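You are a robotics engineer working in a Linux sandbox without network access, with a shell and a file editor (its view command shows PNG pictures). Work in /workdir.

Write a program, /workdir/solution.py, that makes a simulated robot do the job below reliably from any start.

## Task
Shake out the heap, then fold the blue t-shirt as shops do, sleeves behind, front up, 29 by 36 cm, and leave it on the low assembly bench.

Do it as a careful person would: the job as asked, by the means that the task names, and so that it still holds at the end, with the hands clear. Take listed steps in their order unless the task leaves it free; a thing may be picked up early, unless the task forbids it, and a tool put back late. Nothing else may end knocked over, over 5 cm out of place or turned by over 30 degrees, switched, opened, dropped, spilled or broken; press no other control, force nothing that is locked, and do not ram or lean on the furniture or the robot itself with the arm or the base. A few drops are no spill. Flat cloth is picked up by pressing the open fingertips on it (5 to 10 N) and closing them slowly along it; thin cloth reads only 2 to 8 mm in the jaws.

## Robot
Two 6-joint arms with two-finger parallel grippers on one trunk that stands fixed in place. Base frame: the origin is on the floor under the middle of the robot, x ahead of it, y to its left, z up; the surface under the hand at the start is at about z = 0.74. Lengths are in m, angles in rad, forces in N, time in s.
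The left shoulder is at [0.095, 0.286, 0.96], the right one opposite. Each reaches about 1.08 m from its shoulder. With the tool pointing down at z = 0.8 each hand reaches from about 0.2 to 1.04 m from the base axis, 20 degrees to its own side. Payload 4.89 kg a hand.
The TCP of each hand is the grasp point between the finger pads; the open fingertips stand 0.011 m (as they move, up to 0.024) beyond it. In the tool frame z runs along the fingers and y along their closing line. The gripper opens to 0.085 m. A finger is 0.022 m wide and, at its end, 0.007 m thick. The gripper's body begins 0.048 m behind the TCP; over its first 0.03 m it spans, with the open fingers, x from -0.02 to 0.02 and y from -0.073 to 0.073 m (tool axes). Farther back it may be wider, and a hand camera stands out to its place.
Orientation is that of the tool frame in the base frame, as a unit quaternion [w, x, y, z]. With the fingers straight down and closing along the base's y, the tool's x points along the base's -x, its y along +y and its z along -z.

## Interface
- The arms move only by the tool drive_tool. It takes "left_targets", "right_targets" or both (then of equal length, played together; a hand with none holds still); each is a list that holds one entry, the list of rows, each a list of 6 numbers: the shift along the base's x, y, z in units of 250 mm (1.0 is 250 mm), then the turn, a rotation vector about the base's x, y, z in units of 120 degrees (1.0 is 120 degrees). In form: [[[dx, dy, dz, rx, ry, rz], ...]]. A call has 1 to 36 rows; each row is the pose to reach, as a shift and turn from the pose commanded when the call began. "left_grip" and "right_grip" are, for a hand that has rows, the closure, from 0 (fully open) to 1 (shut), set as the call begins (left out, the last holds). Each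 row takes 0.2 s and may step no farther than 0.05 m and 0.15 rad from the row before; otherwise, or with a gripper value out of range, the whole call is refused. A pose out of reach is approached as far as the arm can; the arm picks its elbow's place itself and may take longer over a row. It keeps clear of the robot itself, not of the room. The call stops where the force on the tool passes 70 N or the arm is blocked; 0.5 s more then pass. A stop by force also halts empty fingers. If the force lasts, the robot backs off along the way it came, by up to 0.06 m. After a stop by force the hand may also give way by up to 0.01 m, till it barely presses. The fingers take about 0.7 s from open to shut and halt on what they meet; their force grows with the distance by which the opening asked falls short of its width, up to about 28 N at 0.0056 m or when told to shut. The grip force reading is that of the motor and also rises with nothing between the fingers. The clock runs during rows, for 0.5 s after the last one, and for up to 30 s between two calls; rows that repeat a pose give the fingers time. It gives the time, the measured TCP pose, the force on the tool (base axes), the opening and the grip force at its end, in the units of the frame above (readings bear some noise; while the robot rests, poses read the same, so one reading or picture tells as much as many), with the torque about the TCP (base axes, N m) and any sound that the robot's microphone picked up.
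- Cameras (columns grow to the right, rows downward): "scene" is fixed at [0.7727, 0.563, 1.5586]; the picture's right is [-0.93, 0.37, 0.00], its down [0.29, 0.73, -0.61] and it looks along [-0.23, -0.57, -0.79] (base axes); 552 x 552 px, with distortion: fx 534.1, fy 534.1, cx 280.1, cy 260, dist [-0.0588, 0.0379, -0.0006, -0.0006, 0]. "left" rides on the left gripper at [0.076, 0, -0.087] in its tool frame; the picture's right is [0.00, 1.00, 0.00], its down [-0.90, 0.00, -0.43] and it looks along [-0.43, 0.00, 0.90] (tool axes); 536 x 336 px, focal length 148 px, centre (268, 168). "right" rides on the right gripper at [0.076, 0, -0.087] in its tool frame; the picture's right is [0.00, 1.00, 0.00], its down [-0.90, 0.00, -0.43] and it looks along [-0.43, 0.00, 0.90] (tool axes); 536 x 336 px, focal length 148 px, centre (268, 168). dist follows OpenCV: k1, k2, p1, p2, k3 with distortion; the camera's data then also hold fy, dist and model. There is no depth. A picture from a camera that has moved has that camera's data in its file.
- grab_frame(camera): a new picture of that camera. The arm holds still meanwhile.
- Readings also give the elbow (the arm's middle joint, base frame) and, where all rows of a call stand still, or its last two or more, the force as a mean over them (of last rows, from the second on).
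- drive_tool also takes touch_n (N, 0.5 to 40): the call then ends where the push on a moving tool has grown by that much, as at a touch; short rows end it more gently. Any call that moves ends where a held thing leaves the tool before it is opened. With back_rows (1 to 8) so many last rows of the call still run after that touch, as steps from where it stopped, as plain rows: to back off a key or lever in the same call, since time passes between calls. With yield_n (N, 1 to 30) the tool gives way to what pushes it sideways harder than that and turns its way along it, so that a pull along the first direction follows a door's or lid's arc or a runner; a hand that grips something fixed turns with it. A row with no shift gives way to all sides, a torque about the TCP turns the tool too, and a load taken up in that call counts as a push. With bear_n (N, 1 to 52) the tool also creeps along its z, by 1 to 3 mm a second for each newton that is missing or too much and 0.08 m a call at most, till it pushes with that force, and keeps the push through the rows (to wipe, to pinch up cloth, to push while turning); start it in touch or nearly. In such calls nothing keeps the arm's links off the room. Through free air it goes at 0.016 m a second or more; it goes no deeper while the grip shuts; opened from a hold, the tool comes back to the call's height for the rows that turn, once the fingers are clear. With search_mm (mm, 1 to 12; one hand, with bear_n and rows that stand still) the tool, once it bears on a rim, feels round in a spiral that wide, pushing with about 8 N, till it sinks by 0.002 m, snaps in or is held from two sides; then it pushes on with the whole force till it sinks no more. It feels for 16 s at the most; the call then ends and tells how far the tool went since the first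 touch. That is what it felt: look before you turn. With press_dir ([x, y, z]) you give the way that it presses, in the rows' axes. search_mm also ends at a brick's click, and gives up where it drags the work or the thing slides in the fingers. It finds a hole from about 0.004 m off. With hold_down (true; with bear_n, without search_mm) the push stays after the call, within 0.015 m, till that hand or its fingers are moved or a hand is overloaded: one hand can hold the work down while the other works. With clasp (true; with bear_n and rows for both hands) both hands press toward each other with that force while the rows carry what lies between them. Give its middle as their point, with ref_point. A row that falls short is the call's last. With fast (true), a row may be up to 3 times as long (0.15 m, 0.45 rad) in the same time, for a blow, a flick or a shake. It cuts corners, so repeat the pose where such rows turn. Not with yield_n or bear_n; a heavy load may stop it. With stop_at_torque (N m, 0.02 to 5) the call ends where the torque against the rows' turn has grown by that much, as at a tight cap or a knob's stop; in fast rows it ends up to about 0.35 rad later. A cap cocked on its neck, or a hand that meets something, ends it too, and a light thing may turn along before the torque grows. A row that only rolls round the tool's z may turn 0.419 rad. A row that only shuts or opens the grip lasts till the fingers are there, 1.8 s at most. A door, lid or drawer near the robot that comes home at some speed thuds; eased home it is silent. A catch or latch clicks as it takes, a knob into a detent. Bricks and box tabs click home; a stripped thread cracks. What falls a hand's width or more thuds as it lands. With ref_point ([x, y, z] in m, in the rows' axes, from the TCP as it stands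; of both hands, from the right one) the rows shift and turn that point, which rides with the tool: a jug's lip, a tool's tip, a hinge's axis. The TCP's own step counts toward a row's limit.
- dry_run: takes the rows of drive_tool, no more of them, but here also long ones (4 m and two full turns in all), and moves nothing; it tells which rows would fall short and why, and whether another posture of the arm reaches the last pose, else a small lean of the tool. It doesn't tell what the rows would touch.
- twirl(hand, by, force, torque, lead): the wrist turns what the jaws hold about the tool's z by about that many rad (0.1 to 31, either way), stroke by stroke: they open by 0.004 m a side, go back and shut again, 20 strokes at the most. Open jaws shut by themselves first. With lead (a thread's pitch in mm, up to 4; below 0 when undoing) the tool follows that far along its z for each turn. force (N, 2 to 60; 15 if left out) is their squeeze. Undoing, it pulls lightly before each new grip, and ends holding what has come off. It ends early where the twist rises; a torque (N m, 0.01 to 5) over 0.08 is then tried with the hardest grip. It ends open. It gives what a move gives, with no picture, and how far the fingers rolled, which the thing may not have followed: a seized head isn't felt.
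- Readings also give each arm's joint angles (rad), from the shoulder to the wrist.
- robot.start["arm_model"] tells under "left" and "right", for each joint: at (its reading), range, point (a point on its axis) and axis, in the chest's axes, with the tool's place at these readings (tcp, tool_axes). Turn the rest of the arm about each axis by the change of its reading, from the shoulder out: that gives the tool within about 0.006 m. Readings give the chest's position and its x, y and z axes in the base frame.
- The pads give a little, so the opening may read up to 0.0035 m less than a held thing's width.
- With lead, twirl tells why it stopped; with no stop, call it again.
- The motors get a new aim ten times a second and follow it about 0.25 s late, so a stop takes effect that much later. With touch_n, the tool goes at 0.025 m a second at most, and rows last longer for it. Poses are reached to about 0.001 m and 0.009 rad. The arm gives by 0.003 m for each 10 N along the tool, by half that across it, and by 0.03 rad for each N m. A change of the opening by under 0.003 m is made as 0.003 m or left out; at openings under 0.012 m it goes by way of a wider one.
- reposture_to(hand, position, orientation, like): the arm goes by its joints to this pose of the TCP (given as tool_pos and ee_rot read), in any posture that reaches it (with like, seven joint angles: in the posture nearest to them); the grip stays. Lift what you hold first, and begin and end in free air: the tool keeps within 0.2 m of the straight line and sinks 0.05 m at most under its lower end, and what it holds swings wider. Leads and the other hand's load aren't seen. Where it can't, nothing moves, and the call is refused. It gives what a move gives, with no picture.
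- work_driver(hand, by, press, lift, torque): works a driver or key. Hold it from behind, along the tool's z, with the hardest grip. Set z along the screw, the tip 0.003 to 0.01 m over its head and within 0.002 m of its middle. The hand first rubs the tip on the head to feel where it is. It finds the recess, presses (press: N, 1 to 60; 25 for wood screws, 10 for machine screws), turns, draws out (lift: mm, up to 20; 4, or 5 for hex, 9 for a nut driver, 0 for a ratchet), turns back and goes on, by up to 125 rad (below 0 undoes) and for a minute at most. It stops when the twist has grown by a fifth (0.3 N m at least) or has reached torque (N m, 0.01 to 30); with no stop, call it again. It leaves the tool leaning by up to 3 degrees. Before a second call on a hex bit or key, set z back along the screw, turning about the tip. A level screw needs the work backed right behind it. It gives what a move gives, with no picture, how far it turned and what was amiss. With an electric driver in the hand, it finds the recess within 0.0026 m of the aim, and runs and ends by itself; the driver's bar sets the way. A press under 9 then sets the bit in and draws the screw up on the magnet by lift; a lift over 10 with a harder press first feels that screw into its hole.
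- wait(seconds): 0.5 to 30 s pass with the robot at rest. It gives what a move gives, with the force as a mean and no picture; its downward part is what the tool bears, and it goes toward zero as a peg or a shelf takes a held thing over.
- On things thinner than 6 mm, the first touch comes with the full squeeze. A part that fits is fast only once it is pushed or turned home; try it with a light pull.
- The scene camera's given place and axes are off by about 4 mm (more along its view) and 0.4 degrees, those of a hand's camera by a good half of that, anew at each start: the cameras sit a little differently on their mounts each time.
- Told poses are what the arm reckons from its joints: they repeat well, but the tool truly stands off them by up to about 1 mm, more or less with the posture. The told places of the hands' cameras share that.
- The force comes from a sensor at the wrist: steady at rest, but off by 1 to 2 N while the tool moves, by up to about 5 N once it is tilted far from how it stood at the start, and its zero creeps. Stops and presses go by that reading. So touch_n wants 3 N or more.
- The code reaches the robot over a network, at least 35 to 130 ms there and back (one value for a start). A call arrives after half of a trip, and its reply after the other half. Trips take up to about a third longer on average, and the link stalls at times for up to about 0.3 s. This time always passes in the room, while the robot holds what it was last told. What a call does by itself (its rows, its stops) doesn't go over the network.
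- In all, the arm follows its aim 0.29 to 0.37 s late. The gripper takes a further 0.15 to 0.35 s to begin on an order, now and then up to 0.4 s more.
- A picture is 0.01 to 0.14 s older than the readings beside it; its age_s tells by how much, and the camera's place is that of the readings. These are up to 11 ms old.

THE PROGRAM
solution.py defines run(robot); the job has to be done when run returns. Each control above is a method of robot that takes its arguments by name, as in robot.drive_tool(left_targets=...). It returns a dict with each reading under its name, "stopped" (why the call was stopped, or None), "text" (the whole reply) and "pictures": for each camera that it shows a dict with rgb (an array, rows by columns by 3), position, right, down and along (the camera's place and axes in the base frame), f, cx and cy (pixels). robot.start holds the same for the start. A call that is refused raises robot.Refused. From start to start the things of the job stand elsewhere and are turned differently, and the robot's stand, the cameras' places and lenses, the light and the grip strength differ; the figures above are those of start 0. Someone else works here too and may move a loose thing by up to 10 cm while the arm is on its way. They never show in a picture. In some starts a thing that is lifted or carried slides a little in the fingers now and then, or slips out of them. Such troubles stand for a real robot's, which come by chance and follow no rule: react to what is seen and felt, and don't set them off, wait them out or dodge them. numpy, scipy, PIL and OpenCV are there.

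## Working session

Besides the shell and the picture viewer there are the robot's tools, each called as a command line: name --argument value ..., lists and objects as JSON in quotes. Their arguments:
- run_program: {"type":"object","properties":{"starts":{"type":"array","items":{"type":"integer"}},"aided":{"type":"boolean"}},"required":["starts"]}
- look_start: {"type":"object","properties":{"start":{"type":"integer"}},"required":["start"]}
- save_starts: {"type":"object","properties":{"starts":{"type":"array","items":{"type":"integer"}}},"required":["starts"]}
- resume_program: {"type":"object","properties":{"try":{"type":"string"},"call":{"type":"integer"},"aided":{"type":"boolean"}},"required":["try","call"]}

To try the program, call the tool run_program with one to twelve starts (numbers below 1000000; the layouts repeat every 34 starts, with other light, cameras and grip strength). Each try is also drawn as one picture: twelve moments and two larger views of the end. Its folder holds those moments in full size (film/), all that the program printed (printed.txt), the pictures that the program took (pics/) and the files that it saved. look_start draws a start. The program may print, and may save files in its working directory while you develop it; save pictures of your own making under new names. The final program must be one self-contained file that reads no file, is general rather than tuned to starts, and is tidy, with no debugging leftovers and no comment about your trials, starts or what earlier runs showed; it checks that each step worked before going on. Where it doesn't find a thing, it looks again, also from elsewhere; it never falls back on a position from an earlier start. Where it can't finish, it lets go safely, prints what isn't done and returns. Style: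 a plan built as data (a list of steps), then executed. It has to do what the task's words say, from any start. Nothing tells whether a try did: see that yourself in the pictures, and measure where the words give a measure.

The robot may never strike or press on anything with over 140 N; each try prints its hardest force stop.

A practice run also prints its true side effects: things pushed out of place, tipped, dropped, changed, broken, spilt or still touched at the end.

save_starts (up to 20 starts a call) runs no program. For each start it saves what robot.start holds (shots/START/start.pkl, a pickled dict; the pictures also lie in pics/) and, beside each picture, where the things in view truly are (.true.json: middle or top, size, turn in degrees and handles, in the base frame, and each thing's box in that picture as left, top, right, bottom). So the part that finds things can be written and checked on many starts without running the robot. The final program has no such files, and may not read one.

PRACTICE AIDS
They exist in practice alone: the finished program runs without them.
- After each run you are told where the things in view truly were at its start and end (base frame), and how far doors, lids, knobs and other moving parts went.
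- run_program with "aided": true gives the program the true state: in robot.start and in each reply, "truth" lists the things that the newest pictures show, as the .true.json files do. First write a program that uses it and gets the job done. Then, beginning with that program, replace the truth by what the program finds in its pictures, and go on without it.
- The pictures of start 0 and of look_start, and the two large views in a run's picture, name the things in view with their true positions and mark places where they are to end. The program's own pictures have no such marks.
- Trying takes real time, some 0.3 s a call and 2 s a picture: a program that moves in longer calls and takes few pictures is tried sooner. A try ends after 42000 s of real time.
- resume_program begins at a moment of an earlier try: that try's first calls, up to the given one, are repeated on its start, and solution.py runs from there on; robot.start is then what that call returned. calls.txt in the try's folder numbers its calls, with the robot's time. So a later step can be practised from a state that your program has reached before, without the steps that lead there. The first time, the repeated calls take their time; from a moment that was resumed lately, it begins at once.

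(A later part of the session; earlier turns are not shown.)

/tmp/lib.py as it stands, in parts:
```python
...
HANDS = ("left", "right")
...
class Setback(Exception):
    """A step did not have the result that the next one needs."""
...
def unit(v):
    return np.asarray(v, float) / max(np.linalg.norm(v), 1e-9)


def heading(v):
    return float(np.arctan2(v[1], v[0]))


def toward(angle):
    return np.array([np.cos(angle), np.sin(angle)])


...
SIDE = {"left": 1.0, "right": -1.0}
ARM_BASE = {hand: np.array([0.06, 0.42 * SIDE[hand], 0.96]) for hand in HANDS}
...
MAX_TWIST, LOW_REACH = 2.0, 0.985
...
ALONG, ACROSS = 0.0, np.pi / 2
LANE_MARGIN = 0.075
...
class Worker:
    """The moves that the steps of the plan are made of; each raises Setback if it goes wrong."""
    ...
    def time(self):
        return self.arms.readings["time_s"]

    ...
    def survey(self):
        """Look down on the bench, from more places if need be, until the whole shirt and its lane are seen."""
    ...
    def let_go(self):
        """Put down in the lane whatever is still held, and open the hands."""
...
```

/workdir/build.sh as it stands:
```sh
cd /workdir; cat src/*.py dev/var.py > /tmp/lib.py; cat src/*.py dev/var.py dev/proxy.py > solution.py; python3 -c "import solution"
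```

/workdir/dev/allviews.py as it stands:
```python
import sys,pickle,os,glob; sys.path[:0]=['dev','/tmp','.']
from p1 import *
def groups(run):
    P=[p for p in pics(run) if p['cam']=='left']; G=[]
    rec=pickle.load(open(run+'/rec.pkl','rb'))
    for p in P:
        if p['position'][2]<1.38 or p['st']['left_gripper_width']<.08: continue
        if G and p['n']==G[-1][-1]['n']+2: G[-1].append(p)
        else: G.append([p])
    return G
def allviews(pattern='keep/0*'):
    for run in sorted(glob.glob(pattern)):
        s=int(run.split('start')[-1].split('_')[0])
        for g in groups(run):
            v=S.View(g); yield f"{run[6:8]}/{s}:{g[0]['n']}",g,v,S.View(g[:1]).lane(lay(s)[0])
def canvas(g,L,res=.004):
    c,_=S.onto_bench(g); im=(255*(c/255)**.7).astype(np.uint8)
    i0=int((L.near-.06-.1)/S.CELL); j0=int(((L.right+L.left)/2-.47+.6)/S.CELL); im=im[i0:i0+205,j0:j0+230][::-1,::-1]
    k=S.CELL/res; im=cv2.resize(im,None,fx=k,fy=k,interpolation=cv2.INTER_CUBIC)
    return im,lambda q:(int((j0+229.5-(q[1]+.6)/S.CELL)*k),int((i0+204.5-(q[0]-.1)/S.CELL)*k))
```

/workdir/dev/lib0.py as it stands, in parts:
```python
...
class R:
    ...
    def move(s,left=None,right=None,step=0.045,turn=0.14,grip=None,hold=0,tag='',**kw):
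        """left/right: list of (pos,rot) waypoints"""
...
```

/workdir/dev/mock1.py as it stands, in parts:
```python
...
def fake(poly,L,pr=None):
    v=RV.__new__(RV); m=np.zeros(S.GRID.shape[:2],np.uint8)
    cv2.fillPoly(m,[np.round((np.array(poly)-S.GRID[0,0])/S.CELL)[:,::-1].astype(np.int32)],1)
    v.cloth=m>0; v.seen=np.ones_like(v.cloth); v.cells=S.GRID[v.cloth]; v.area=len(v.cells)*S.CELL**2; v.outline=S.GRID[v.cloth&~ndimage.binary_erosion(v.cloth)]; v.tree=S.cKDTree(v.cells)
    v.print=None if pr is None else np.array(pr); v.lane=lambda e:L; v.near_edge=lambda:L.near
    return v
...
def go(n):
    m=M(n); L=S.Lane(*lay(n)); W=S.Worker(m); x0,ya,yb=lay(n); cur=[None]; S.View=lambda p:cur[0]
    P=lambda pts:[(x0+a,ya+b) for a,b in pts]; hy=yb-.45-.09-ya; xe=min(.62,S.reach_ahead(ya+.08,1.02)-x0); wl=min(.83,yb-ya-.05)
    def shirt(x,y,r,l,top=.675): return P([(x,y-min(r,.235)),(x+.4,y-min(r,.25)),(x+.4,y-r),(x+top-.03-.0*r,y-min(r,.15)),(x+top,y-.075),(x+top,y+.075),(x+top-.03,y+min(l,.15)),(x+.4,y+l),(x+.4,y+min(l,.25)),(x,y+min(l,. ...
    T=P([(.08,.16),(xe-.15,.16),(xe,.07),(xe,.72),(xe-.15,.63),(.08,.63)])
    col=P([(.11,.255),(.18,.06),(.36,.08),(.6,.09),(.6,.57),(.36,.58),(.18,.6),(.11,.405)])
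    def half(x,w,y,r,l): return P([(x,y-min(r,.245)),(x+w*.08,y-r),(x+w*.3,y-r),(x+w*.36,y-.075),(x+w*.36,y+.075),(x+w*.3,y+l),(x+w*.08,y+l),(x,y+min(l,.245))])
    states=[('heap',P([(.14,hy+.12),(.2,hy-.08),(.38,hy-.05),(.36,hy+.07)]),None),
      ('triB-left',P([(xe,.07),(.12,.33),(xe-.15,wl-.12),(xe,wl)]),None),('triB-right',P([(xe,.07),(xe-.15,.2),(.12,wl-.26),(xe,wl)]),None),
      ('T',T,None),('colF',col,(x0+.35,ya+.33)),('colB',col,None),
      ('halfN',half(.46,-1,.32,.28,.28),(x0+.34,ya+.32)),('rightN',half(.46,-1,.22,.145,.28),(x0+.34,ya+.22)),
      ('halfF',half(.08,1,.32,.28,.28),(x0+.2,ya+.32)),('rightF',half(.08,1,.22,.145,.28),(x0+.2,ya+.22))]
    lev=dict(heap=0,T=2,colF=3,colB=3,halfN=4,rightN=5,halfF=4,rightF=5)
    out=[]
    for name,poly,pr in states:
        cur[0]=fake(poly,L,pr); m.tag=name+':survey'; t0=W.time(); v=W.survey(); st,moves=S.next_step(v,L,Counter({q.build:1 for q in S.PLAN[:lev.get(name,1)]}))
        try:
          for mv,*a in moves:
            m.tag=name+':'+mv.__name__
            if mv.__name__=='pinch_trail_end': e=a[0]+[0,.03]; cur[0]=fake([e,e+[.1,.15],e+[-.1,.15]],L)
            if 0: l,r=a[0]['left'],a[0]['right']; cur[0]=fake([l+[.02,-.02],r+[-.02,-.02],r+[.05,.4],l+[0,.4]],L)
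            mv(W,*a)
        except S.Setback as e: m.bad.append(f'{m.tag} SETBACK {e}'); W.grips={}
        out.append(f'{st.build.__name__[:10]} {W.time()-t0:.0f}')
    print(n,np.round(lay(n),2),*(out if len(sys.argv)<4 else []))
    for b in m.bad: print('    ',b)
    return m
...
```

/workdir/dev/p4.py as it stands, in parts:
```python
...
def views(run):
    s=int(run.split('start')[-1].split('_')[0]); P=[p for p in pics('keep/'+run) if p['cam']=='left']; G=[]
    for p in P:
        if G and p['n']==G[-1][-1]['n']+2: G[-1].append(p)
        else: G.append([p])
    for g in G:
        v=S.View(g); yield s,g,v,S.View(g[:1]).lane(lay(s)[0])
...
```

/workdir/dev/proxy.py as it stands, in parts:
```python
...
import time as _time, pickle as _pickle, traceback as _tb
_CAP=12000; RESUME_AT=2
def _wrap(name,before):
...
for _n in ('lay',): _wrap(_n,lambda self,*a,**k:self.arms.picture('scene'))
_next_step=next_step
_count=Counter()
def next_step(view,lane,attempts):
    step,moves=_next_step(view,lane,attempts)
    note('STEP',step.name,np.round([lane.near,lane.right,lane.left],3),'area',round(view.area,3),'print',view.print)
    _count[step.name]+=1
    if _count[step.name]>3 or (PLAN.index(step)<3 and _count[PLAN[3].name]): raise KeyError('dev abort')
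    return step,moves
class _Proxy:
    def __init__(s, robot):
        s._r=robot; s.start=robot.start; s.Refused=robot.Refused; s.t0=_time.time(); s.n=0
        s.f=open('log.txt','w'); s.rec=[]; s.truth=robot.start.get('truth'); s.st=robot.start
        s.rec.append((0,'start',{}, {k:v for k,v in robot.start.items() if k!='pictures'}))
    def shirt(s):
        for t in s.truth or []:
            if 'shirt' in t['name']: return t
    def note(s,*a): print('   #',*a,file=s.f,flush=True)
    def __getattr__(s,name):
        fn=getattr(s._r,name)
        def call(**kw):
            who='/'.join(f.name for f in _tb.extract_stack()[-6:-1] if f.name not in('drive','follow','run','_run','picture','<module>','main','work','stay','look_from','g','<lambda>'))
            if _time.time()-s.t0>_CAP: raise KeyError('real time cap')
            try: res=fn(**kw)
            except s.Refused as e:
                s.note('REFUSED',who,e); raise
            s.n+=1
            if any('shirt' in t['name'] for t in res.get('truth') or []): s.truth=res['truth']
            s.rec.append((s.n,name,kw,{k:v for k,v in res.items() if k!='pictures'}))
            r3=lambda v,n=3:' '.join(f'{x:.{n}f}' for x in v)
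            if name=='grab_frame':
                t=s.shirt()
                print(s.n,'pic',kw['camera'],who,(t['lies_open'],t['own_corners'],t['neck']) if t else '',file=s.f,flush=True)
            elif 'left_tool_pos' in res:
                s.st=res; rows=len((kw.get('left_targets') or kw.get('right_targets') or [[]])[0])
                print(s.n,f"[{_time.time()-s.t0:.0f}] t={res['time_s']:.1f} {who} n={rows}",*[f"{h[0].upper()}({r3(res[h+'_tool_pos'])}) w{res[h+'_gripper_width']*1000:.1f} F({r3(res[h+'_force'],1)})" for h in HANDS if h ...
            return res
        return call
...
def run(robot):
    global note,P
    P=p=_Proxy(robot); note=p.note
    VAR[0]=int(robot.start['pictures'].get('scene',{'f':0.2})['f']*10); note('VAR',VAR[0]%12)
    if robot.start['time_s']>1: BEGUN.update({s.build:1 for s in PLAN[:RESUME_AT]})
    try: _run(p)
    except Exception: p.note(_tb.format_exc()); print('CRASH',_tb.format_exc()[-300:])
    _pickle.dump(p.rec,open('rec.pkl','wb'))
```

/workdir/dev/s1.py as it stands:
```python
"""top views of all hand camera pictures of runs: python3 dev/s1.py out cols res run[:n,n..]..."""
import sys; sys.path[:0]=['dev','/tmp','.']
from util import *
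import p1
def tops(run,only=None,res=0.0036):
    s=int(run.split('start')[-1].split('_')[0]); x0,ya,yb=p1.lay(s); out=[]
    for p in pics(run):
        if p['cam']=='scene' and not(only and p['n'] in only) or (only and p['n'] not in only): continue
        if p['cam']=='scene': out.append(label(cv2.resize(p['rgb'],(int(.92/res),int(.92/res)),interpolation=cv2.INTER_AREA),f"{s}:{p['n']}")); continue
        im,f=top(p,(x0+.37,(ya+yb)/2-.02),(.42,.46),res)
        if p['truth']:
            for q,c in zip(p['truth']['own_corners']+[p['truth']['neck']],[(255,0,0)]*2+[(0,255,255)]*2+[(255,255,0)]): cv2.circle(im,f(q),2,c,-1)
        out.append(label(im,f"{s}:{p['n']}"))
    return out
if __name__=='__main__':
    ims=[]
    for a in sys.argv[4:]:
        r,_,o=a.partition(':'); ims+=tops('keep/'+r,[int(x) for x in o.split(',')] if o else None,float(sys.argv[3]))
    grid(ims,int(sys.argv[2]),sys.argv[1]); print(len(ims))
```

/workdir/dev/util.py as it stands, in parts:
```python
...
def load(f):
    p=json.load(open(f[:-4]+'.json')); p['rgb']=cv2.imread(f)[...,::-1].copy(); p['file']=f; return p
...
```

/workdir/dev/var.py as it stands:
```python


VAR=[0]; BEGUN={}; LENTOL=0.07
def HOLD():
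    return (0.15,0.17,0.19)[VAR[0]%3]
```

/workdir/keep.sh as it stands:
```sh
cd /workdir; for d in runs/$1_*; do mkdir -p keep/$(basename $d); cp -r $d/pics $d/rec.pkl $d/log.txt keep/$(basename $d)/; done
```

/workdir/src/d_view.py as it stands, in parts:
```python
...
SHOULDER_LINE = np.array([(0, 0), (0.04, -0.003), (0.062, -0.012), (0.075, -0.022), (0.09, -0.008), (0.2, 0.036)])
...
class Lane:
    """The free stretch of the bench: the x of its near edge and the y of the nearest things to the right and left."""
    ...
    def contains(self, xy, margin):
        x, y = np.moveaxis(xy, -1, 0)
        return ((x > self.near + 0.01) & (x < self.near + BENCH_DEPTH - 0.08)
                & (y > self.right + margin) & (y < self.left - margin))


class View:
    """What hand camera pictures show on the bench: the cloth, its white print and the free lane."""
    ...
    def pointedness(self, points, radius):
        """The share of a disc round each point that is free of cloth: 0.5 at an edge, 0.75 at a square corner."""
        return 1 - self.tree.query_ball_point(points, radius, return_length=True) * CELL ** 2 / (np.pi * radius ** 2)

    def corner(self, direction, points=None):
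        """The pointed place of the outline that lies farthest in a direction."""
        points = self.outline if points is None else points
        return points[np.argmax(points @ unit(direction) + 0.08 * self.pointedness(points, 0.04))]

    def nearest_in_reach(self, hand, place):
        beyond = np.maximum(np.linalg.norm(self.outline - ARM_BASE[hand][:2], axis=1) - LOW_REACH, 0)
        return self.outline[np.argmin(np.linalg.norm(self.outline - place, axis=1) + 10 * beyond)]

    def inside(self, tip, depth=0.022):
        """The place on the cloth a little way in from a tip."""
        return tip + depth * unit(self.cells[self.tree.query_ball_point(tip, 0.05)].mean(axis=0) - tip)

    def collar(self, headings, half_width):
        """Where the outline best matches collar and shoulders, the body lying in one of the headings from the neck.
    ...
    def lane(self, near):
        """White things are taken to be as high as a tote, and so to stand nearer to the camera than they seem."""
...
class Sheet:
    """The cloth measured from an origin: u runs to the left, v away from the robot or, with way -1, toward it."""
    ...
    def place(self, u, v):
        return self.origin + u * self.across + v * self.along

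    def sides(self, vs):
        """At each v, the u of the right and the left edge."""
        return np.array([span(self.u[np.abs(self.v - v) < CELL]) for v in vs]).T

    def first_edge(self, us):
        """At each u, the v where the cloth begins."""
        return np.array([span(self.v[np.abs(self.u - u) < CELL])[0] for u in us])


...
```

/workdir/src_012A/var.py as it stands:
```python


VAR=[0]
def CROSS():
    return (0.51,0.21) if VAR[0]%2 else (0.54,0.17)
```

View /workdir/v/a.png

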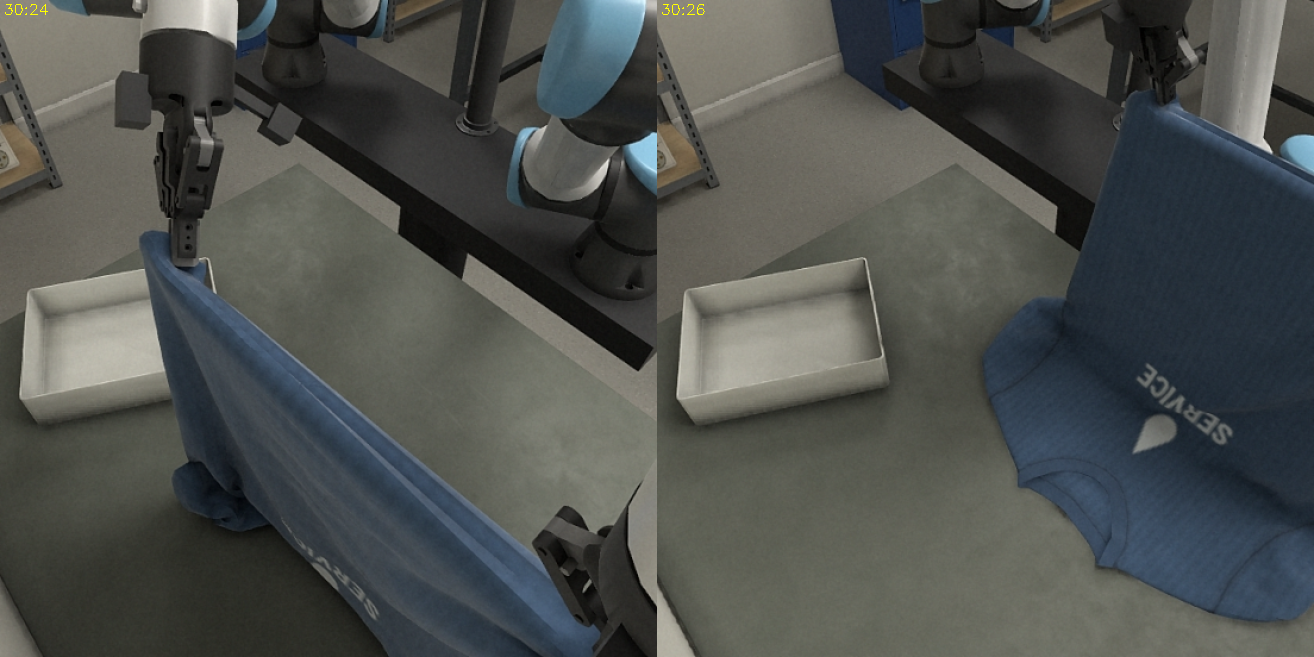

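```bash
cd /workdir; cat > src/f_plan.py <<'E'
# ---------------------------------------------------------------- the steps

PACKET_WIDTH, PACKET_LENGTH, TOLERANCE = 0.29, 0.36, 0.03
HEM_WIDTH, SHOULDER_HOLD = 0.47, 0.2
FOLD_BULGE = 0.02
LANDS_FIRST = np.array([-1.0, -0.1])
TIME_LIMIT = 560.0


def reach_ahead(y, radius):
    """The largest x at which the right hand is within a radius of its arm's base."""
    base = ARM_BASE["right"]
    return base[0] + np.sqrt(max(radius ** 2 - (y - base[1]) ** 2, 0.1))


def lay_away(lane, length, drop):
    """Spread and shake the cloth, which hangs by drop, then lay it down with its lower end toward the robot."""
    middle = min((lane.right + lane.left) / 2, lane.right + LANE_MARGIN + length / 2)
    end = min(lane.near + 0.66, reach_ahead(lane.right + LANE_MARGIN, LOW_REACH - 0.02))
    landing = max(end - drop + 0.06, lane.near + 0.1)
    path = [(landing, drop, 0.35), (end, drop + landing - end, 0.35), (end, 0.05, 0.3)]
    return [(Worker.spread, (max(landing - 0.15, 0.29), middle), drop + 0.11, length), (Worker.shake,),
            (Worker.lay, path), (Worker.release,)]


def lay_away_by(tips, view, lane):
    spots = {hand: view.inside(view.nearest_in_reach(hand, tip), 0.026) for hand, tip in zip(HANDS, tips)}
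    return [(Worker.pinch, spots, ACROSS), *lay_away(lane, 0.68, 0.55)]


def shake_out(view, lane, attempt):
    """Hang the shirt by a tip and shake it, take its lowest corner as well, and lay it out between the two."""
    tips = view.outline[lane.contains(view.outline, 0.06)]
    if not len(tips):
        return None
    offsets = tips - view.cells.mean(axis=0)
    scores = view.pointedness(tips, 0.06) + 0.3 * np.linalg.norm(offsets, axis=1)
    if attempt:
        scores += offsets @ LANDS_FIRST
    if attempt % 3 == 2:
        scores -= np.linalg.norm(tips - tips[np.argmax(scores)], axis=1) < 0.12
    tip = tips[np.argmax(scores)]
    spot = view.inside(tip, 0.018)
    start = np.array([lane.near + 0.2, min(max(lane.right - 0.06, 0.0), lane.left - 0.78)])
    trail = [(start + [0, aside], height, 0.4) for aside, height in ((0.1, 0.87), (0.56, 0.43), (0.66, 0.38))]
    return [(Worker.pinch, {"left": spot}, heading(spot - tip) + ACROSS), (Worker.lift, {"left": start}, 0.9),
            (Worker.shake,), (Worker.carry, {"left": trail}), (Worker.pinch_trail_end, start + [0, 0.25]),
            *lay_away(lane, 0.77, 0.48)]


def sleeve_tips(view):
    """The left and right sleeve tip, if the collar shows on the near side; a poor match needs both to stand far out."""
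    misfit, neck, angle = view.collar(np.arange(-1.4, 1.4, 0.06), 0.13)
    down, across = toward(angle), toward(angle + np.pi / 2)
    upper_part = view.outline[(view.outline - neck) @ down < 0.25]
    tips = [view.corner(SIDE[hand] * across - 0.5 * down, upper_part) for hand in HANDS]
    shorter = min(abs((tip - neck) @ across) for tip in tips)
    return shorter > 0.2 and misfit < (0.0056 if shorter > 0.28 else 0.004) and tips


def spread_sleeves(view, lane, _):
    """Hang the shirt by its sleeves, so that the hem falls straight, and lay it down with the hem toward the robot."""
    tips = sleeve_tips(view)
    return tips and lay_away_by(tips, view, lane)


def near_hem(view):
    """The near corners, if the near end is a straight edge about as wide as the hem, between parallel sides."""
    across = np.array([0.0, 1.0])
    for _ in range(2):
        left, right = (view.corner(SIDE[hand] * across + [-across[1], across[0]]) for hand in HANDS)
        across = unit(left - right)
    sheet, width = Sheet(view, (left + right) / 2, across), np.linalg.norm(left - right)
    sags = sheet.first_edge(np.linspace(-0.4, 0.4, 9) * width)
    flare = np.ptp(sheet.sides(np.arange(0.05, 0.26, 0.02)), axis=0) - width
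    found = (across[1] > 0.9 and -0.13 < width - HEM_WIDTH < 0.06 and sheet.length > 0.36
             and np.all(np.abs(sags) < 0.04) and np.all((flare > -0.07) & (flare < 0.13)))
    return found and (left, right)


def slanting_hem(view):
    """With no collar in sight, the hem runs from the left end to the near tip, if these are a hem's width apart."""
    left, right = view.corner([0.2, 1]), view.corner([-1, 0.1])
    found = (view.area > 0.11 and -0.17 < np.linalg.norm(left - right) - HEM_WIDTH < 0.04 and left[1] > right[1] + 0.1
             and view.pointedness(right[None], 0.1)[0] > 0.62 and not sleeve_tips(view))
    return found and (left, right)


def hem_spots(view):
    corners = near_hem(view) or slanting_hem(view)
    return corners and {hand: view.inside(corner, 0.028) for hand, corner in zip(HANDS, corners)}


def beyond_reach(spots):
    return np.linalg.norm(spots["right"] - ARM_BASE["right"][:2]) - LOW_REACH


def draw_hem(view, lane, _):
    """With the left hand, draw the hem's right corner to where the right hand reaches it."""
    spots = hem_spots(view)
    if not spots or beyond_reach(spots) <= 0:
        return None
    spot = spots["right"]
    goal = spot + (beyond_reach(spots) + 0.06) * unit(ARM_BASE["right"][:2] - spot)
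    goal[0] = max(goal[0], lane.near + 0.08)
    return [(Worker.pinch, {"left": spot}, heading(spots["left"] - spot)),
            (Worker.carry, {"left": [(spot, 0.05, 0.2), (goal, 0.05, 0.25), (goal, 0.034, 0.1)]}), (Worker.release,)]


def spread_shoulders(view, lane, _):
    """Hang the shirt by its hem, so that the collar falls open, and lay it down with the collar away from the robot."""
    spots = hem_spots(view)
    if not spots or beyond_reach(spots) > 0:
        return None
    y = lane.right + 0.33
    far, end = min(reach_ahead(y - 0.22, 0.9), lane.near + 0.52), max(lane.near + 0.08, 0.31)
    path = [(far - 0.02, 0.69, 0.3), (far - 0.22, 0.53, 0.3), (end, 0.74 + end - far, 0.35), (end, 0.05, 0.3)]
    return [(Worker.pinch, spots, ALONG), (Worker.spread, (far, y), 0.72, HEM_WIDTH + 0.03), (Worker.shake,),
            (Worker.lay, path), (Worker.release,)]


def spread_body(view, lane, _):
    """With the collar still tucked in, lay the shirt out by its far corners, to hang it by the hem once more."""
    tips = [view.corner([1, SIDE[hand]]) for hand in HANDS]
    return view.area > 0.11 and np.linalg.norm(tips[0] - tips[1]) > 0.3 and lay_away_by(tips, view, lane)


def shoulder_spots(view):
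    """A place on each shoulder, if the far end shows the collar in the middle and both shoulders flat."""
    misfit, neck, angle = view.collar(np.pi + np.arange(-0.5, 0.5, 0.03), 0.13)
    sheet = Sheet(view, neck, toward(angle - np.pi / 2), -1)
    us = np.array([SHOULDER_HOLD, -SHOULDER_HOLD])
    vs = sheet.first_edge(us)
    found = misfit < 0.0045 and np.all((vs > 0.005) & (vs < 0.09)) and abs(np.mean(sheet.u)) < 0.04
    return found and {hand: sheet.place(u, v + 0.02) for hand, u, v in zip(HANDS, us, vs)}


def fold_in_half(view, lane, _):
    """Hang the shirt by its shoulders, lay the hem half down on its front, and lay the chest back over it."""
    spots = shoulder_spots(view)
    if not spots:
        return None
    y = lane.right + 0.32
    way, landing = 1, lane.near + 0.13
    if view.print is not None:
        way, landing = -1, min(lane.near + 0.45, reach_ahead(y - SHOULDER_HOLD, 0.92))
    chest = PACKET_LENGTH - 0.055
    turn = landing + way * (0.66 - chest)
    path = [(landing, 0.66, 0.25), (turn, chest + 0.024, 0.3), (turn - way * 0.03, chest + 0.024, 0.1),
            (turn - way * (chest + 0.02), 0.04, 0.25), (turn - way * (chest + 0.03), 0.035, 0.1)]
    return [(Worker.pinch, spots, ALONG), (Worker.spread, (landing - way * 0.03, y), 0.69, 2 * SHOULDER_HOLD + 0.03),
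            (Worker.lay, path), (Worker.release,)]


def folded_sheet(view):
    """The shirt measured from its cross fold, right below the print, if it lies folded in half with the front up."""
    if view.print is None:
        return None
    sheet = Sheet(view, view.print)
    way = 1 if sheet.length > -sheet.v.min() else -1
    sheet, us = Sheet(view, view.print, way=way), np.linspace(-0.1, 0.1, 11)
    for _ in range(2):
        vs = sheet.first_edge(us)
        if np.isnan(vs).any():
            return None
        slope, _ = np.polyfit(us, vs, 1)
        sheet = Sheet(view, view.print, sheet.across + slope * sheet.along, way)
    sheet = Sheet(view, sheet.place(0.0, np.mean(sheet.first_edge(us))), sheet.across, way)
    found = abs(sheet.length - PACKET_LENGTH) < 1.5 * TOLERANCE and np.ptp(vs) < 0.03 and sheet.across[1] > 0.9
    return found and sheet


def fold_under(sheet, side, u, drag):
    """Lift the shirt by a lengthwise line, so that the part beyond it hangs, and lay the line down over that part."""
    spots = sorted((sheet.place(u, v) for v in (0.035, sheet.length - 0.09)), key=lambda spot: -spot[0])
    out = SIDE[side] * sheet.across
    path = ((-0.02, 0.08, 0.25), (drag - 0.18, 0.22, 0.25), (drag - 0.12, 0.1, 0.25), (drag - 0.055, 0.05, 0.2),
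            (drag, 0.041, 0.15))
    return [(Worker.pinch, dict(zip(HANDS, spots)), ACROSS),
            (Worker.carry, {hand: [(spot + shift * out, height, speed) for shift, height, speed in path]
                            for hand, spot in zip(HANDS, spots)}), (Worker.release,)]


def fold_right(view, lane, _):
    """Fold the right side and its sleeve under; while the left side lies open, a pull to the right smooths them."""
    sheet = folded_sheet(view)
    if not sheet or -sheet.u.min() < PACKET_WIDTH / 2 + TOLERANCE:
        return None
    u = FOLD_BULGE - PACKET_WIDTH / 2
    room = sheet.place(u, PACKET_LENGTH / 2)[1] - lane.right - 0.085
    return fold_under(sheet, "right", u, np.clip(room, 0.015, 0.12 if sheet.u.max() > 0.22 else 0.015))


def fold_left(view, lane, _):
    """Fold the left side and its sleeve under, at the packet's width from the right edge."""
    sheet = folded_sheet(view)
    if not sheet or -sheet.u.min() >= PACKET_WIDTH / 2 + TOLERANCE or np.ptp(sheet.u) < PACKET_WIDTH + TOLERANCE:
        return None
    right = np.mean(sheet.sides(np.arange(0.04, 0.28, 0.02))[0])
    return fold_under(sheet, "left", right + PACKET_WIDTH - FOLD_BULGE - 0.005, 0.015)


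def packet_size(view):
    """The width and length of the folded shirt, or None if it is not a square packet with the print on top."""
    sheet = folded_sheet(view)
    if not sheet:
        return None
    width, length = np.ptp(sheet.u), np.ptp(sheet.v)
    neat = (abs(width - PACKET_WIDTH) < TOLERANCE and view.area > 0.8 * width * length
            and abs(sheet.u.min() + sheet.u.max()) < 0.08)
    return (width, length) if neat else None


@dataclass(frozen=True)
class Step:
    """build(view, lane, attempt) gives the step's moves if the shirt lies ready for it.

    It may come right after the steps in after, or after any if there are none, and so many times for each shaking out.
    """
    name: str
    build: Callable
    attempts: int
    after: tuple = ()


LAID_OUT = (shake_out, spread_sleeves, spread_body, draw_hem)
FOLDED = (fold_in_half, fold_right, fold_left)
PLAN = [
    Step("shake out the heap", shake_out, 12),
    Step("spread the sleeves", spread_sleeves, 3, LAID_OUT),
    Step("spread the body again", spread_body, 2, (spread_shoulders,)),
    Step("draw the hem within reach", draw_hem, 3, LAID_OUT),
    Step("spread the shoulders", spread_shoulders, 4, LAID_OUT),
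    Step("fold the hem half behind", fold_in_half, 3, (spread_shoulders,)),
    Step("fold the right side behind", fold_right, 3, FOLDED),
    Step("fold the left side behind", fold_left, 3, FOLDED),
]


# ---------------------------------------------------------------- running the plan

def next_step(view, lane, last, attempts):
    """The latest step of the plan that may follow the last one and that the shirt lies ready for, with its moves."""
    for step in reversed(PLAN):
        due = attempts[step.build] < step.attempts and (last in step.after or not step.after)
        moves = due and step.build(view, lane, attempts[step.build])
        if moves:
            return step, moves
    raise Setback("no step of the plan fits how the shirt lies")


def work(worker, last=None):
    """Look, do the next step and look again, until the shirt is folded; gives its size."""
    attempts = Counter()
    while True:
        view = worker.survey()
        size = last in FOLDED and packet_size(view)
        if size:
            return size
        if worker.time() > TIME_LIMIT:
            raise Setback("the time is up")
        step, moves = next_step(view, worker.lane, last, attempts)
        if step.build is shake_out:
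            attempts = Counter({shake_out: attempts[shake_out]})
        attempts[step.build] += 1
        print(f"{worker.time():.0f} s: {step.name}")
        try:
            for move, *arguments in moves:
                move(worker, *arguments)
            last = step.build
        except Setback as setback:
            print(f"  broken off: {setback}")
            worker.let_go()


def run(robot):
    try:
        width, length = work(Worker(robot))
        print(f"Done: the shirt lies folded, front up, {100 * width:.0f} by {100 * length:.0f} cm.")
    except Setback as setback:
        print(f"Not done: the shirt is not folded, as {setback}.")
E
echo "" > dev/var.py
python3 - <<'E'
p='dev/proxy.py'; s=open(p).read()
a=s.index('_next_step=next_step'); b=s.index('class _Proxy')
s=s[:a]+'''_next_step=next_step
def next_step(view,lane,last,attempts):
    step,moves=_next_step(view,lane,last,attempts)
    note('STEP',step.name,np.round([lane.near,lane.right,lane.left],3),'area',round(view.area,3),'print',view.print)
    return step,moves
'''+s[b:]
s=s.replace("""    VAR[0]=int(robot.start['pictures'].get('scene',{'f':0.2})['f']*10); note('VAR',VAR[0]%12)
    if robot.start['time_s']>1: BEGUN.update({s.build:1 for s in PLAN[:RESUME_AT]})
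""","").replace("; RESUME_AT=2","")
open(p,'w').write(s)
p='dev/mock1.py'; s=open(p).read()
a=s.index("    col=P("); b=s.index("        try:\n          for mv")
s=s[:a]+'''    far=min(S.reach_ahead(ya+.11,.9),x0+.52)-x0-.02
    col=P([(far-v,.33+u) for u,v in [(-.235,far-.02),(-.27,.2),(-.26,.07)]+[(-u,v) for u,v in S.SHOULDER_LINE[::-1]]+[(u,v) for u,v in S.SHOULDER_LINE]+[(.26,.07),(.27,.2),(.235,far-.02)]])
    nocol=P([(.02,.1),(far-.1,.08),(far-.1,.58),(.02,.56)])
    def dia(sg):
        tip=np.array([xe-.06,wl-.03 if sg>0 else .1]); ac=S.toward(-sg*.8+np.pi/2); al=S.toward(-sg*.8); o=tip-sg*.36*ac-.13*al
        return P([o+u*ac+v*al for u,v in [(-.25,.27),(-.36,.13)]+[(-u,v) for u,v in S.SHOULDER_LINE[::-1]]+[(u,v) for u,v in S.SHOULDER_LINE]+[(.36,.13)]+[(.25,.27)]][::int(sg)]+[(xe,.07 if sg>0 else wl)])
    def half(x,w,y,r,l): return P([(x,y-min(r,.245)),(x+w*.08,y-r),(x+w*.3,y-r),(x+w*.36,y-.075),(x+w*.36,y+.075),(x+w*.3,y+l),(x+w*.08,y+l),(x,y+min(l,.245))])
    fx=min(x0+.45,S.reach_ahead(ya+.12,.92))-.355-x0
    states=[('heap',P([(.14,hy+.12),(.2,hy-.08),(.38,hy-.05),(.36,hy+.07)]),None,None),
      ('dia1',dia(1),None,S.shake_out),('dia2',dia(-1),None,S.shake_out),
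      ('hem3',P([(xe,.07),(xe-.33,wl-.25),(xe,wl)]),None,S.shake_out),('hem3b',P([(xe,.07),(xe-.35,min(wl-.3,.44-ya)),(xe,min(wl,.72-ya))]),None,S.shake_out),
      ('T',T,None,S.spread_sleeves),('colF',col,(x0+.35,ya+.33),S.spread_shoulders),('colB',col,None,S.spread_shoulders),('nocol',nocol,None,S.spread_shoulders),
      ('halfN',half(.48,-1,.32,.28,.28),(x0+.36,ya+.32),S.fold_in_half),('rightN',half(.48,-1,.22,.145,.28),(x0+.36,ya+.22),S.fold_right),
      ('halfF',half(fx,1,.32,.28,.28),(x0+fx+.12,ya+.32),S.fold_in_half),('rightF',half(fx,1,.22,.145,.28),(x0+fx+.12,ya+.22),S.fold_right)]
    out=[]
    for name,poly,pr,last in states:
        cur[0]=fake(poly,L,pr); m.tag=name+':survey'; t0=W.time(); v=W.survey(); st,moves=S.next_step(v,L,last,Counter())
'''+s[b:]
s=s.replace("out.append(f'{st.build.__name__[:10]} {W.time()-t0:.0f}')","out.append(f'{name}>{st.build.__name__[-9:]} {W.time()-t0:.0f}')")
open(p,'w').write(s)
E
sh build.sh; python3 dev/mock1.py 30 29; python3 dev/mock1.py 0 5
```

```text
30 [0.24 0.15 0.88] heap>shake_out 32 dia1>d_sleeves 19 dia2>d_sleeves 19 hem3>shake_out 33 hem3b>shake_out 33 T>shoulders 20 colF>d_in_half 18 colB>d_in_half 19 nocol>read_body 20 halfN>old_right 12 rightN>fold_left 13 halfF>old_right 13 rightF>fold_left 13
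29 [0.34 0.11 0.93] heap>shake_out 32 dia1>d_sleeves 19 dia2>d_sleeves 20 hem3>draw_hem 10 hem3b>shake_out 33 T>shoulders 20 colF>d_in_half 18 colB>d_in_half 18 nocol>shake_out 33 halfN>old_right 12 rightN>fold_left 12 halfF>old_right 12 rightF>fold_left 12
cpu 5.6632490158081055
0 [ 0.24 -0.11  0.73] heap>shake_out 32 dia1>d_sleeves 19 dia2>d_sleeves 19 hem3>shoulders 20 hem3b>shoulders 20 T>shoulders 20 colF>d_in_half 18 colB>d_in_half 18 nocol>read_body 20 halfN>old_right 12 rightN>fold_left 12 halfF>old_right 12 rightF>fold_left 12
5 [0.24 0.   0.83] heap>shake_out 33 dia1>d_sleeves 17 dia2>d_sleeves 17 hem3>draw_hem 10 hem3b>shoulders 20 T>shoulders 20 colF>d_in_half 18 colB>d_in_half 18 nocol>read_body 20 halfN>old_right 12 rightN>fold_left 12 halfF>old_right 12 rightF>fold_left 12
cpu 5.324609279632568
```

```bash
cd /workdir; cat > dev/c4.py <<'E'
from allviews import *
from collections import Counter
for name,g,L in pickle.load(open('/tmp/views.pkl','rb')):
    v=S.View(g); t=g[0]['truth']; L=S.Lane(**L)
    if v.area<.11: continue
    oc=np.array(t['own_corners'])[:,:2]; s=f'{name:10s}'
    for last in (S.shake_out,S.spread_shoulders):
        st,mv=S.next_step(v,L,last,Counter())
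        s+=f' {st.build.__name__:16s}'+' '.join('HHSS'[np.linalg.norm(oc-q,axis=1).argmin()]+'%.2f'%np.linalg.norm(oc-q,axis=1).min() for q in mv[0][1].values()).ljust(12)
    print(s)
E
python3 dev/c4.py; python3 dev/mock1.py $(seq 0 33) | awk 'length($0)>26'
```

```text
11/12:24   spread_sleeves  S0.04 S0.02  spread_body     S0.04 H0.02 
11/12:39   spread_shouldersH0.03 H0.03  spread_body     S0.02 S0.01 
11/12:50   shake_out       H0.01        spread_body     S0.08 H0.02 
11/12:62   spread_shouldersH0.01 H0.02  spread_body     S0.03 S0.04 
11/12:74   spread_shouldersH0.02 H0.01  fold_in_half    S0.05 S0.04 
11/12:86   spread_shouldersH0.02 H0.03  spread_body     S0.04 S0.12 
11/12:98   shake_out       H0.06        shake_out       H0.06       
11/12:106  shake_out       H0.03        shake_out       H0.03       
11/17:24   draw_hem        H0.02        spread_body     H0.08 S0.01 
11/17:48   spread_shouldersS0.06 S0.02  spread_body     S0.06 H0.02 
11/17:70   spread_sleeves  S0.01 S0.01  spread_body     S0.01 H0.02 
11/17:83   spread_shouldersH0.03 H0.03  spread_body     S0.01 S0.01 
11/17:94   shake_out       H0.02        spread_body     S0.16 H0.03 
11/17:106  spread_shouldersH0.02 H0.03  spread_body     S0.03 S0.06 
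11/17:117  shake_out       H0.02        spread_body     S0.20 H0.02 
11/2:24    draw_hem        H0.02        spread_body     H0.08 S0.07 
11/2:39    draw_hem        H0.03        spread_body     H0.01 S0.27 
11/2:50    shake_out       S0.28        spread_body     H0.02 S0.26 
11/2:74    spread_shouldersH0.03 H0.03  spread_body     S0.02 S0.02 
11/2:86    spread_shouldersH0.02 H0.03  spread_body     S0.03 S0.04 
11/2:98    spread_shouldersH0.02 H0.03  fold_in_half    S0.07 S0.10 
11/2:108   spread_shouldersH0.02 H0.03  spread_body     S0.03 S0.13 
11/2:118   shake_out       H0.04        shake_out       H0.04       
11/25:24   spread_sleeves  S0.03 S0.03  spread_body     H0.07 S0.03 
11/25:37   spread_shouldersH0.02 H0.03  spread_body     S0.02 S0.02 
11/25:48   shake_out       S0.02        spread_body     S0.05 H0.02 
11/25:60   spread_shouldersH0.01 H0.03  spread_body     S0.06 S0.04 
11/25:71   shake_out       H0.02        spread_body     S0.02 H0.03 
11/25:83   spread_shouldersH0.02 H0.00  fold_in_half    S0.06 S0.08 
11/25:96   spread_shouldersH0.03 H0.02  spread_body     S0.03 S0.02 
11/25:108  spread_shouldersH0.03 H0.03  spread_body     S0.02 S0.02 
11/25:118  spread_shouldersH0.02 H0.02  fold_in_half    S0.09 S0.10 
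11/25:130  shake_out       H0.02        spread_body     S0.01 S0.11 
11/3:24    spread_sleeves  S0.02 S0.02  spread_body     H0.08 S0.02 
11/3:39    spread_shouldersH0.03 H0.02  spread_body     S0.01 S0.02 
11/3:52    shake_out       S0.01        spread_body     S0.12 H0.03 
11/3:64    spread_shouldersH0.02 H0.03  spread_body     S0.05 S0.04 
11/3:75    shake_out       H0.02        spread_body     S0.14 H0.03 
11/3:87    spread_shouldersH0.02 H0.01  spread_body     S0.03 S0.06 
11/3:99    spread_shouldersH0.02 H0.02  fold_in_half    S0.13 S0.08 
11/3:111   shake_out       S0.18        spread_body     S0.03 S0.17 
11/3:123   shake_out       S0.13        shake_out       S0.13       
11/3:133   shake_out       H0.25        spread_body     H0.06 H0.05 
11/7:24    spread_sleeves  S0.02 S0.02  spread_body     S0.02 H0.03 
11/7:35    spread_sleeves  S0.02 S0.02  spread_body     S0.02 H0.03 
11/7:50    spread_shouldersH0.03 H0.03  spread_body     S0.00 S0.02 
11/7:61    shake_out       S0.05        spread_body     S0.04 H0.02 
11/7:73    spread_shouldersH0.03 H0.03  spread_body     S0.05 S0.04 
12/1:23    spread_sleeves  S0.03 S0.02  spread_body     S0.03 H0.06 
12/1:38    spread_shouldersH0.02 H0.02  spread_body     S0.02 S0.02 
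12/1:50    spread_sleeves  S0.02 S0.01  spread_body     H0.06 H0.03 
12/1:64    shake_out       S0.11        spread_body     S0.06 S0.10 
12/1:72    shake_out       S0.06        spread_body     S0.06 S0.07 
12/12:23   spread_shouldersH0.03 H0.02  spread_body     S0.03 S0.01 
12/12:33   spread_sleeves  S0.02 S0.02  spread_body     H0.06 H0.02 
12/12:45   shake_out       S0.09        spread_body     S0.08 S0.10 
12/12:53   shake_out       S0.19        spread_body     S0.08 S0.18 
12/16:23   spread_sleeves  S0.04 S0.03  spread_body     S0.04 H0.03 
12/16:38   spread_shouldersH0.03 H0.03  spread_body     S0.02 S0.03 
12/16:48   shake_out       S0.02        spread_body     H0.04 H0.03 
12/16:62   shake_out       S0.13        spread_body     S0.12 S0.10 
12/16:70   shake_out       S0.02        spread_body     S0.13 S0.09 
12/16:78   shake_out       S0.13        spread_body     S0.13 S0.11 
12/29:23   spread_sleeves  S0.03 S0.02  spread_body     H0.05 S0.02 
12/29:44   draw_hem        H0.03        spread_body     H0.03 S0.12 
12/29:57   shake_out       H0.04        spread_body     H0.04 S0.08 
12/29:70   draw_hem        H0.02        spread_body     H0.01 S0.15 
12/29:91   spread_sleeves  S0.03 S0.03  spread_body     S0.03 H0.03 
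12/29:104  spread_shouldersH0.03 H0.03  spread_body     S0.01 S0.03 
12/29:116  shake_out       H0.09        spread_body     H0.08 H0.03 
12/3:23    draw_hem        H0.02        spread_body     H0.05 S0.02 
12/3:46    draw_hem        H0.03        spread_body     H0.02 S0.27 
12/3:59    draw_hem        H0.03        spread_body     H0.03 S0.02 
12/3:82    spread_sleeves  S0.02 S0.03  spread_body     H0.03 S0.03 
12/3:97    shake_out       H0.03        spread_body     H0.03 S0.29 
12/3:110   spread_sleeves  S0.02 S0.02  spread_body     H0.01 S0.02 
12/30:23   spread_sleeves  S0.02 S0.03  spread_body     H0.03 S0.03 
12/30:36   spread_shouldersH0.02 H0.03  spread_body     S0.01 S0.02 
12/30:48   shake_out       H0.07        spread_body     H0.09 H0.02 
12/30:60   shake_out       H0.02        spread_body     H0.03 H0.03 
12/30:68   shake_out       H0.02        spread_body     H0.03 H0.02 
14/30:45   shake_out       S0.01        spread_body     H0.09 H0.01 
```

```bash
cd /workdir; cat > dev/exp2.py <<'E'


def _run(robot):
    w=Worker(robot); lane=w.lane=Lane(0.232,0.164,0.884); w.arms.right_bound=0.164
    w.grips={h:w.arms.turn(h) for h in HANDS}
    global hem_spots
    real=hem_spots; hem_spots=lambda v:{'left':np.array([.3,.7]),'right':np.array([.3,.25])}
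    moves=spread_shoulders(None,lane,0)[1:]; hem_spots=real
    for move,*a in moves: move(w,*a)
    global TIME_LIMIT
    TIME_LIMIT=190
    print(work(w,spread_shoulders))
E
sh build.sh; cat dev/exp2.py >> solution.py; python3 -c "import solution"
```

```text
(no output)
```

resume_program --try "012_start30" --call 39 --aided true

```text
start 30: the program ran to its end; ended at 172 s after 38 calls; force stops 0; side effects: none; picture: runs/015_start30/film.png
truly, at the start (base frame, m): low assembly bench top [0.635, 0.43, 0.74], turned -90.0 degrees; blue work t-shirt middle [0.493, 0.322, 0.785], its own corners (two of the hem, then the upper outer ends) [[0.594, 0.277, 0.742], [0.559, 0.298, 0.742], [0.591, 0.425, 0.755], [0.58, 0.367, 0.742]], the middle of its top edge [0.426, 0.341, 0.807], 12% lying open; white laundry tote middle [0.736, -0.007, 0.777], turned 153.0 degrees; red plug middle [0.524, 0.888, 0.747], turned -90.0 degrees
truly, at the end (base frame, m): low assembly bench top [0.635, 0.43, 0.74], turned -90.0 degrees; blue work t-shirt middle [0.514, 0.391, 0.753], its own corners (two of the hem, then the upper outer ends) [[0.636, 0.463, 0.742], [0.636, 0.334, 0.742], [0.518, 0.4, 0.741], [0.531, 0.462, 0.748]], the middle of its top edge [0.693, 0.372, 0.749], 29% lying open
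111 s: fold the hem half behind
135 s: fold the right side behind
151 s: fold the left side behind
(np.float64(0.3108536403234262), np.float64(0.35601762823650457))
```

```bash
cd /workdir; sh keep.sh 015; cut -c1-200 keep/015_start30/log.txt; python3 dev/s1.py v/a.png 3 0.0016 015_start30
```

```text
1 [78] t=94.9 spread/lift n=10 L(0.634 0.697 1.457) w3.9 F(-0.8 -3.2 -0.9) R(0.633 0.290 1.455) w3.6 F(0.7 2.0 -3.3) 
2 [113] t=96.3 spread/stretch/carry n=4 L(0.633 0.704 1.457) w3.9 F(0.7 -4.4 -0.5) R(0.633 0.283 1.455) w3.6 F(0.7 3.8 -2.8) STOP stopped in row 2 (left hand): the force on the tool changed by as much
3 [135] t=97.4 spread/stretch/carry n=1 L(0.634 0.698 1.458) w3.9 F(1.0 -2.2 -0.2) R(0.633 0.289 1.456) w3.6 F(1.1 1.8 -3.1) 
4 [207] t=100.6 shake n=8 L(0.634 0.698 1.458) w3.9 F(0.4 -2.0 -1.1) R(0.633 0.289 1.456) w3.6 F(0.7 0.9 -3.2) 
5 pic scene  (0.1, [[0.629, 0.704, 1.427], [0.652, 0.29, 1.442], [0.646, 0.254, 0.926], [0.653, 0.704, 0.945]], [0.652, 0.479, 0.818])
6 [337] t=105.9 lay/carry n=20 L(0.311 0.698 0.791) w3.6 F(1.1 -1.6 0.8) R(0.311 0.289 0.791) w3.6 F(-0.2 1.6 0.5) 
7 [377] t=107.4 release n=1 L(0.311 0.698 0.791) w39.5 F(1.1 0.4 0.0) R(0.312 0.289 0.790) w40.3 F(0.0 0.9 0.2) 
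8 [414] t=109.1 release n=3 L(0.311 0.698 0.939) w39.5 F(1.2 -0.4 -0.2) R(0.312 0.289 0.870) w40.3 F(0.7 1.1 -1.3) 
9 [419] t=111.3 survey n=5 L(0.580 0.495 1.360) w85.3 F(0.5 -0.9 -0.4) R(0.419 -0.340 1.100) w85.3 F(0.0 1.2 -0.4) 
10 pic left survey (0.49, [[0.299, 0.7, 0.759], [0.306, 0.266, 0.773], [0.443, 0.245, 0.741], [0.445, 0.703, 0.746]], [0.617, 0.471, 0.742])
   # STEP fold the hem half behind [0.232 0.16  0.884] area 0.175 print [0.42992    0.47714286]
   # spots {'left': ([0.549, 0.679], [0.25, 0.48, 0.45, 0.11]), 'right': ([0.553, 0.279], [0.49, 0.25, 0.12, 0.44])}
11 [439] t=114.3 pinch n=9 L(0.549 0.679 0.768) w49.9 F(0.5 -0.3 -0.1) R(0.554 0.279 0.768) w50.4 F(0.1 1.8 0.7) 
12 [473] t=115.6 pinch n=3 L(0.549 0.680 0.763) w50.4 F(0.2 -0.3 5.9) R(0.553 0.279 0.763) w50.7 F(-1.6 -0.7 6.5) 
13 [583] t=118.9 pinch n=1 L(0.549 0.678 0.766) w3.6 F(-0.7 -5.0 7.1) R(0.553 0.281 0.766) w3.9 F(0.5 6.0 6.9) 
14 [663] t=121.6 spread/lift n=9 L(0.687 0.673 1.427) w3.6 F(0.4 -2.3 -0.6) R(0.687 0.284 1.425) w3.9 F(0.7 1.7 -3.1) 
15 [702] t=123.0 spread/stretch/carry n=2 L(0.687 0.682 1.427) w3.6 F(-0.5 -4.4 0.0) R(0.687 0.278 1.425) w3.9 F(1.4 4.0 -2.0) STOP stopped in row 2 (left hand): the force on the tool changed by as mu
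16 [730] t=123.9 spread/stretch/carry n=1 L(0.687 0.676 1.428) w3.6 F(0.0 -3.1 0.6) R(0.687 0.283 1.425) w3.9 F(1.1 1.5 -2.8) 
17 pic scene  (0.15, [[0.587, 0.69, 0.816], [0.646, 0.264, 0.823], [0.73, 0.314, 1.263], [0.706, 0.654, 1.274]], [0.748, 0.475, 1.413])
18 [874] t=129.3 lay/carry n=22 L(0.635 0.676 0.774) w3.6 F(-1.3 -3.5 0.7) R(0.635 0.284 0.776) w3.9 F(-1.8 3.7 0.8) 
19 [906] t=130.8 release n=1 L(0.638 0.677 0.774) w40.3 F(0.1 -0.8 0.1) R(0.637 0.284 0.774) w40.0 F(-0.9 0.8 0.3) 
20 [926] t=132.3 release n=3 L(0.637 0.676 0.940) w40.3 F(0.5 -0.3 -0.5) R(0.638 0.283 0.870) w40.0 F(-0.1 0.9 -0.5) 
21 [931] t=135.2 survey n=5 L(0.582 0.494 1.360) w85.3 F(0.1 -0.8 -0.4) R(0.419 -0.340 1.099) w85.3 F(-0.2 0.7 0.0) 
22 pic left survey (0.46, [[0.601, 0.693, 0.741], [0.642, 0.282, 0.742], [0.497, 0.298, 0.751], [0.527, 0.689, 0.756]], [0.695, 0.462, 0.742])
   # STEP fold the right side behind [0.232 0.163 0.884] area 0.165 print [0.47377864 0.47799612]
   # spots {'left': ([0.622, 0.359], [0.33, 0.08, 0.14, 0.34]), 'right': ([0.387, 0.349], [0.4, 0.26, 0.12, 0.37])}
23 [967] t=139.1 pinch n=10 L(0.621 0.358 0.768) w49.9 F(0.6 0.6 1.4) R(0.388 0.348 0.769) w50.4 F(-0.5 0.4 0.9) 
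24 [1002] t=140.4 pinch n=3 L(0.621 0.358 0.766) w50.4 F(0.4 0.5 4.7) R(0.388 0.349 0.766) w50.7 F(0.3 -0.2 5.3) 
25 [1069] t=142.8 pinch n=1 L(0.621 0.358 0.770) w7.5 F(1.6 0.0 7.4) R(0.388 0.349 0.769) w7.3 F(-0.3 0.0 7.0) 
26 [1154] t=146.2 carry n=13 L(0.626 0.252 0.778) w7.3 F(0.2 0.9 1.7) R(0.392 0.241 0.778) w6.8 F(0.2 2.1 2.7) 
27 [1191] t=147.8 release n=1 L(0.626 0.252 0.778) w40.0 F(1.1 -1.2 -0.2) R(0.392 0.241 0.776) w39.5 F(0.2 1.0 0.0) 
28 [1214] t=149.1 release n=3 L(0.626 0.253 0.940) w40.0 F(1.0 -0.4 0.0) R(0.392 0.242 0.871) w40.0 F(0.2 0.2 -1.0) 
29 [1216] t=150.9 survey n=5 L(0.579 0.493 1.360) w85.3 F(0.6 -0.3 -0.4) R(0.419 -0.340 1.100) w85.3 F(0.0 0.6 -0.5) 
30 pic left survey (0.36, [[0.603, 0.569, 0.741], [0.634, 0.317, 0.742], [0.519, 0.382, 0.741], [0.527, 0.562, 0.756]], [0.695, 0.338, 0.751])
   # STEP fold the left side behind [0.232 0.163 0.884] area 0.126 print [0.47566957 0.34543478]
   # spots {'left': ([0.61, 0.498], [0.07, 0.18, 0.15, 0.1]), 'right': ([0.378, 0.485], [0.24, 0.31, 0.17, 0.17])}
31 [1230] t=154.3 pinch n=11 L(0.609 0.498 0.768) w50.4 F(0.2 0.0 1.3) R(0.379 0.485 0.768) w50.4 F(0.2 0.9 1.1) 
32 [1251] t=155.7 pinch n=3 L(0.610 0.498 0.767) w50.7 F(-0.8 -0.2 5.1) R(0.379 0.486 0.766) w50.7 F(-0.5 0.6 6.0) 
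33 [1372] t=161.4 pinch n=1 L(0.609 0.498 0.770) w6.5 F(-1.4 -1.1 7.4) R(0.381 0.485 0.769) w5.2 F(3.0 1.5 7.5) 
34 [1436] t=165.3 carry n=15 L(0.608 0.513 0.778) w6.0 F(-3.7 -1.3 2.3) R(0.377 0.500 0.778) w4.7 F(4.0 0.0 1.5) 
35 [1470] t=167.3 release n=1 L(0.608 0.513 0.778) w40.0 F(0.4 -0.4 0.1) R(0.377 0.500 0.778) w40.0 F(0.1 0.5 0.1) 
36 [1486] t=168.7 release n=3 L(0.609 0.512 0.941) w40.0 F(0.1 0.3 -0.9) R(0.376 0.500 0.867) w40.0 F(0.1 0.8 -0.9) 
37 [1490] t=172.0 survey n=7 L(0.581 0.494 1.360) w85.3 F(0.6 -0.5 -0.5) R(0.419 -0.340 1.100) w85.3 F(-0.1 1.0 0.1) 
38 pic left survey (0.29, [[0.636, 0.463, 0.742], [0.636, 0.334, 0.742], [0.518, 0.4, 0.741], [0.531, 0.462, 0.748]], [0.693, 0.372, 0.749])
4
```

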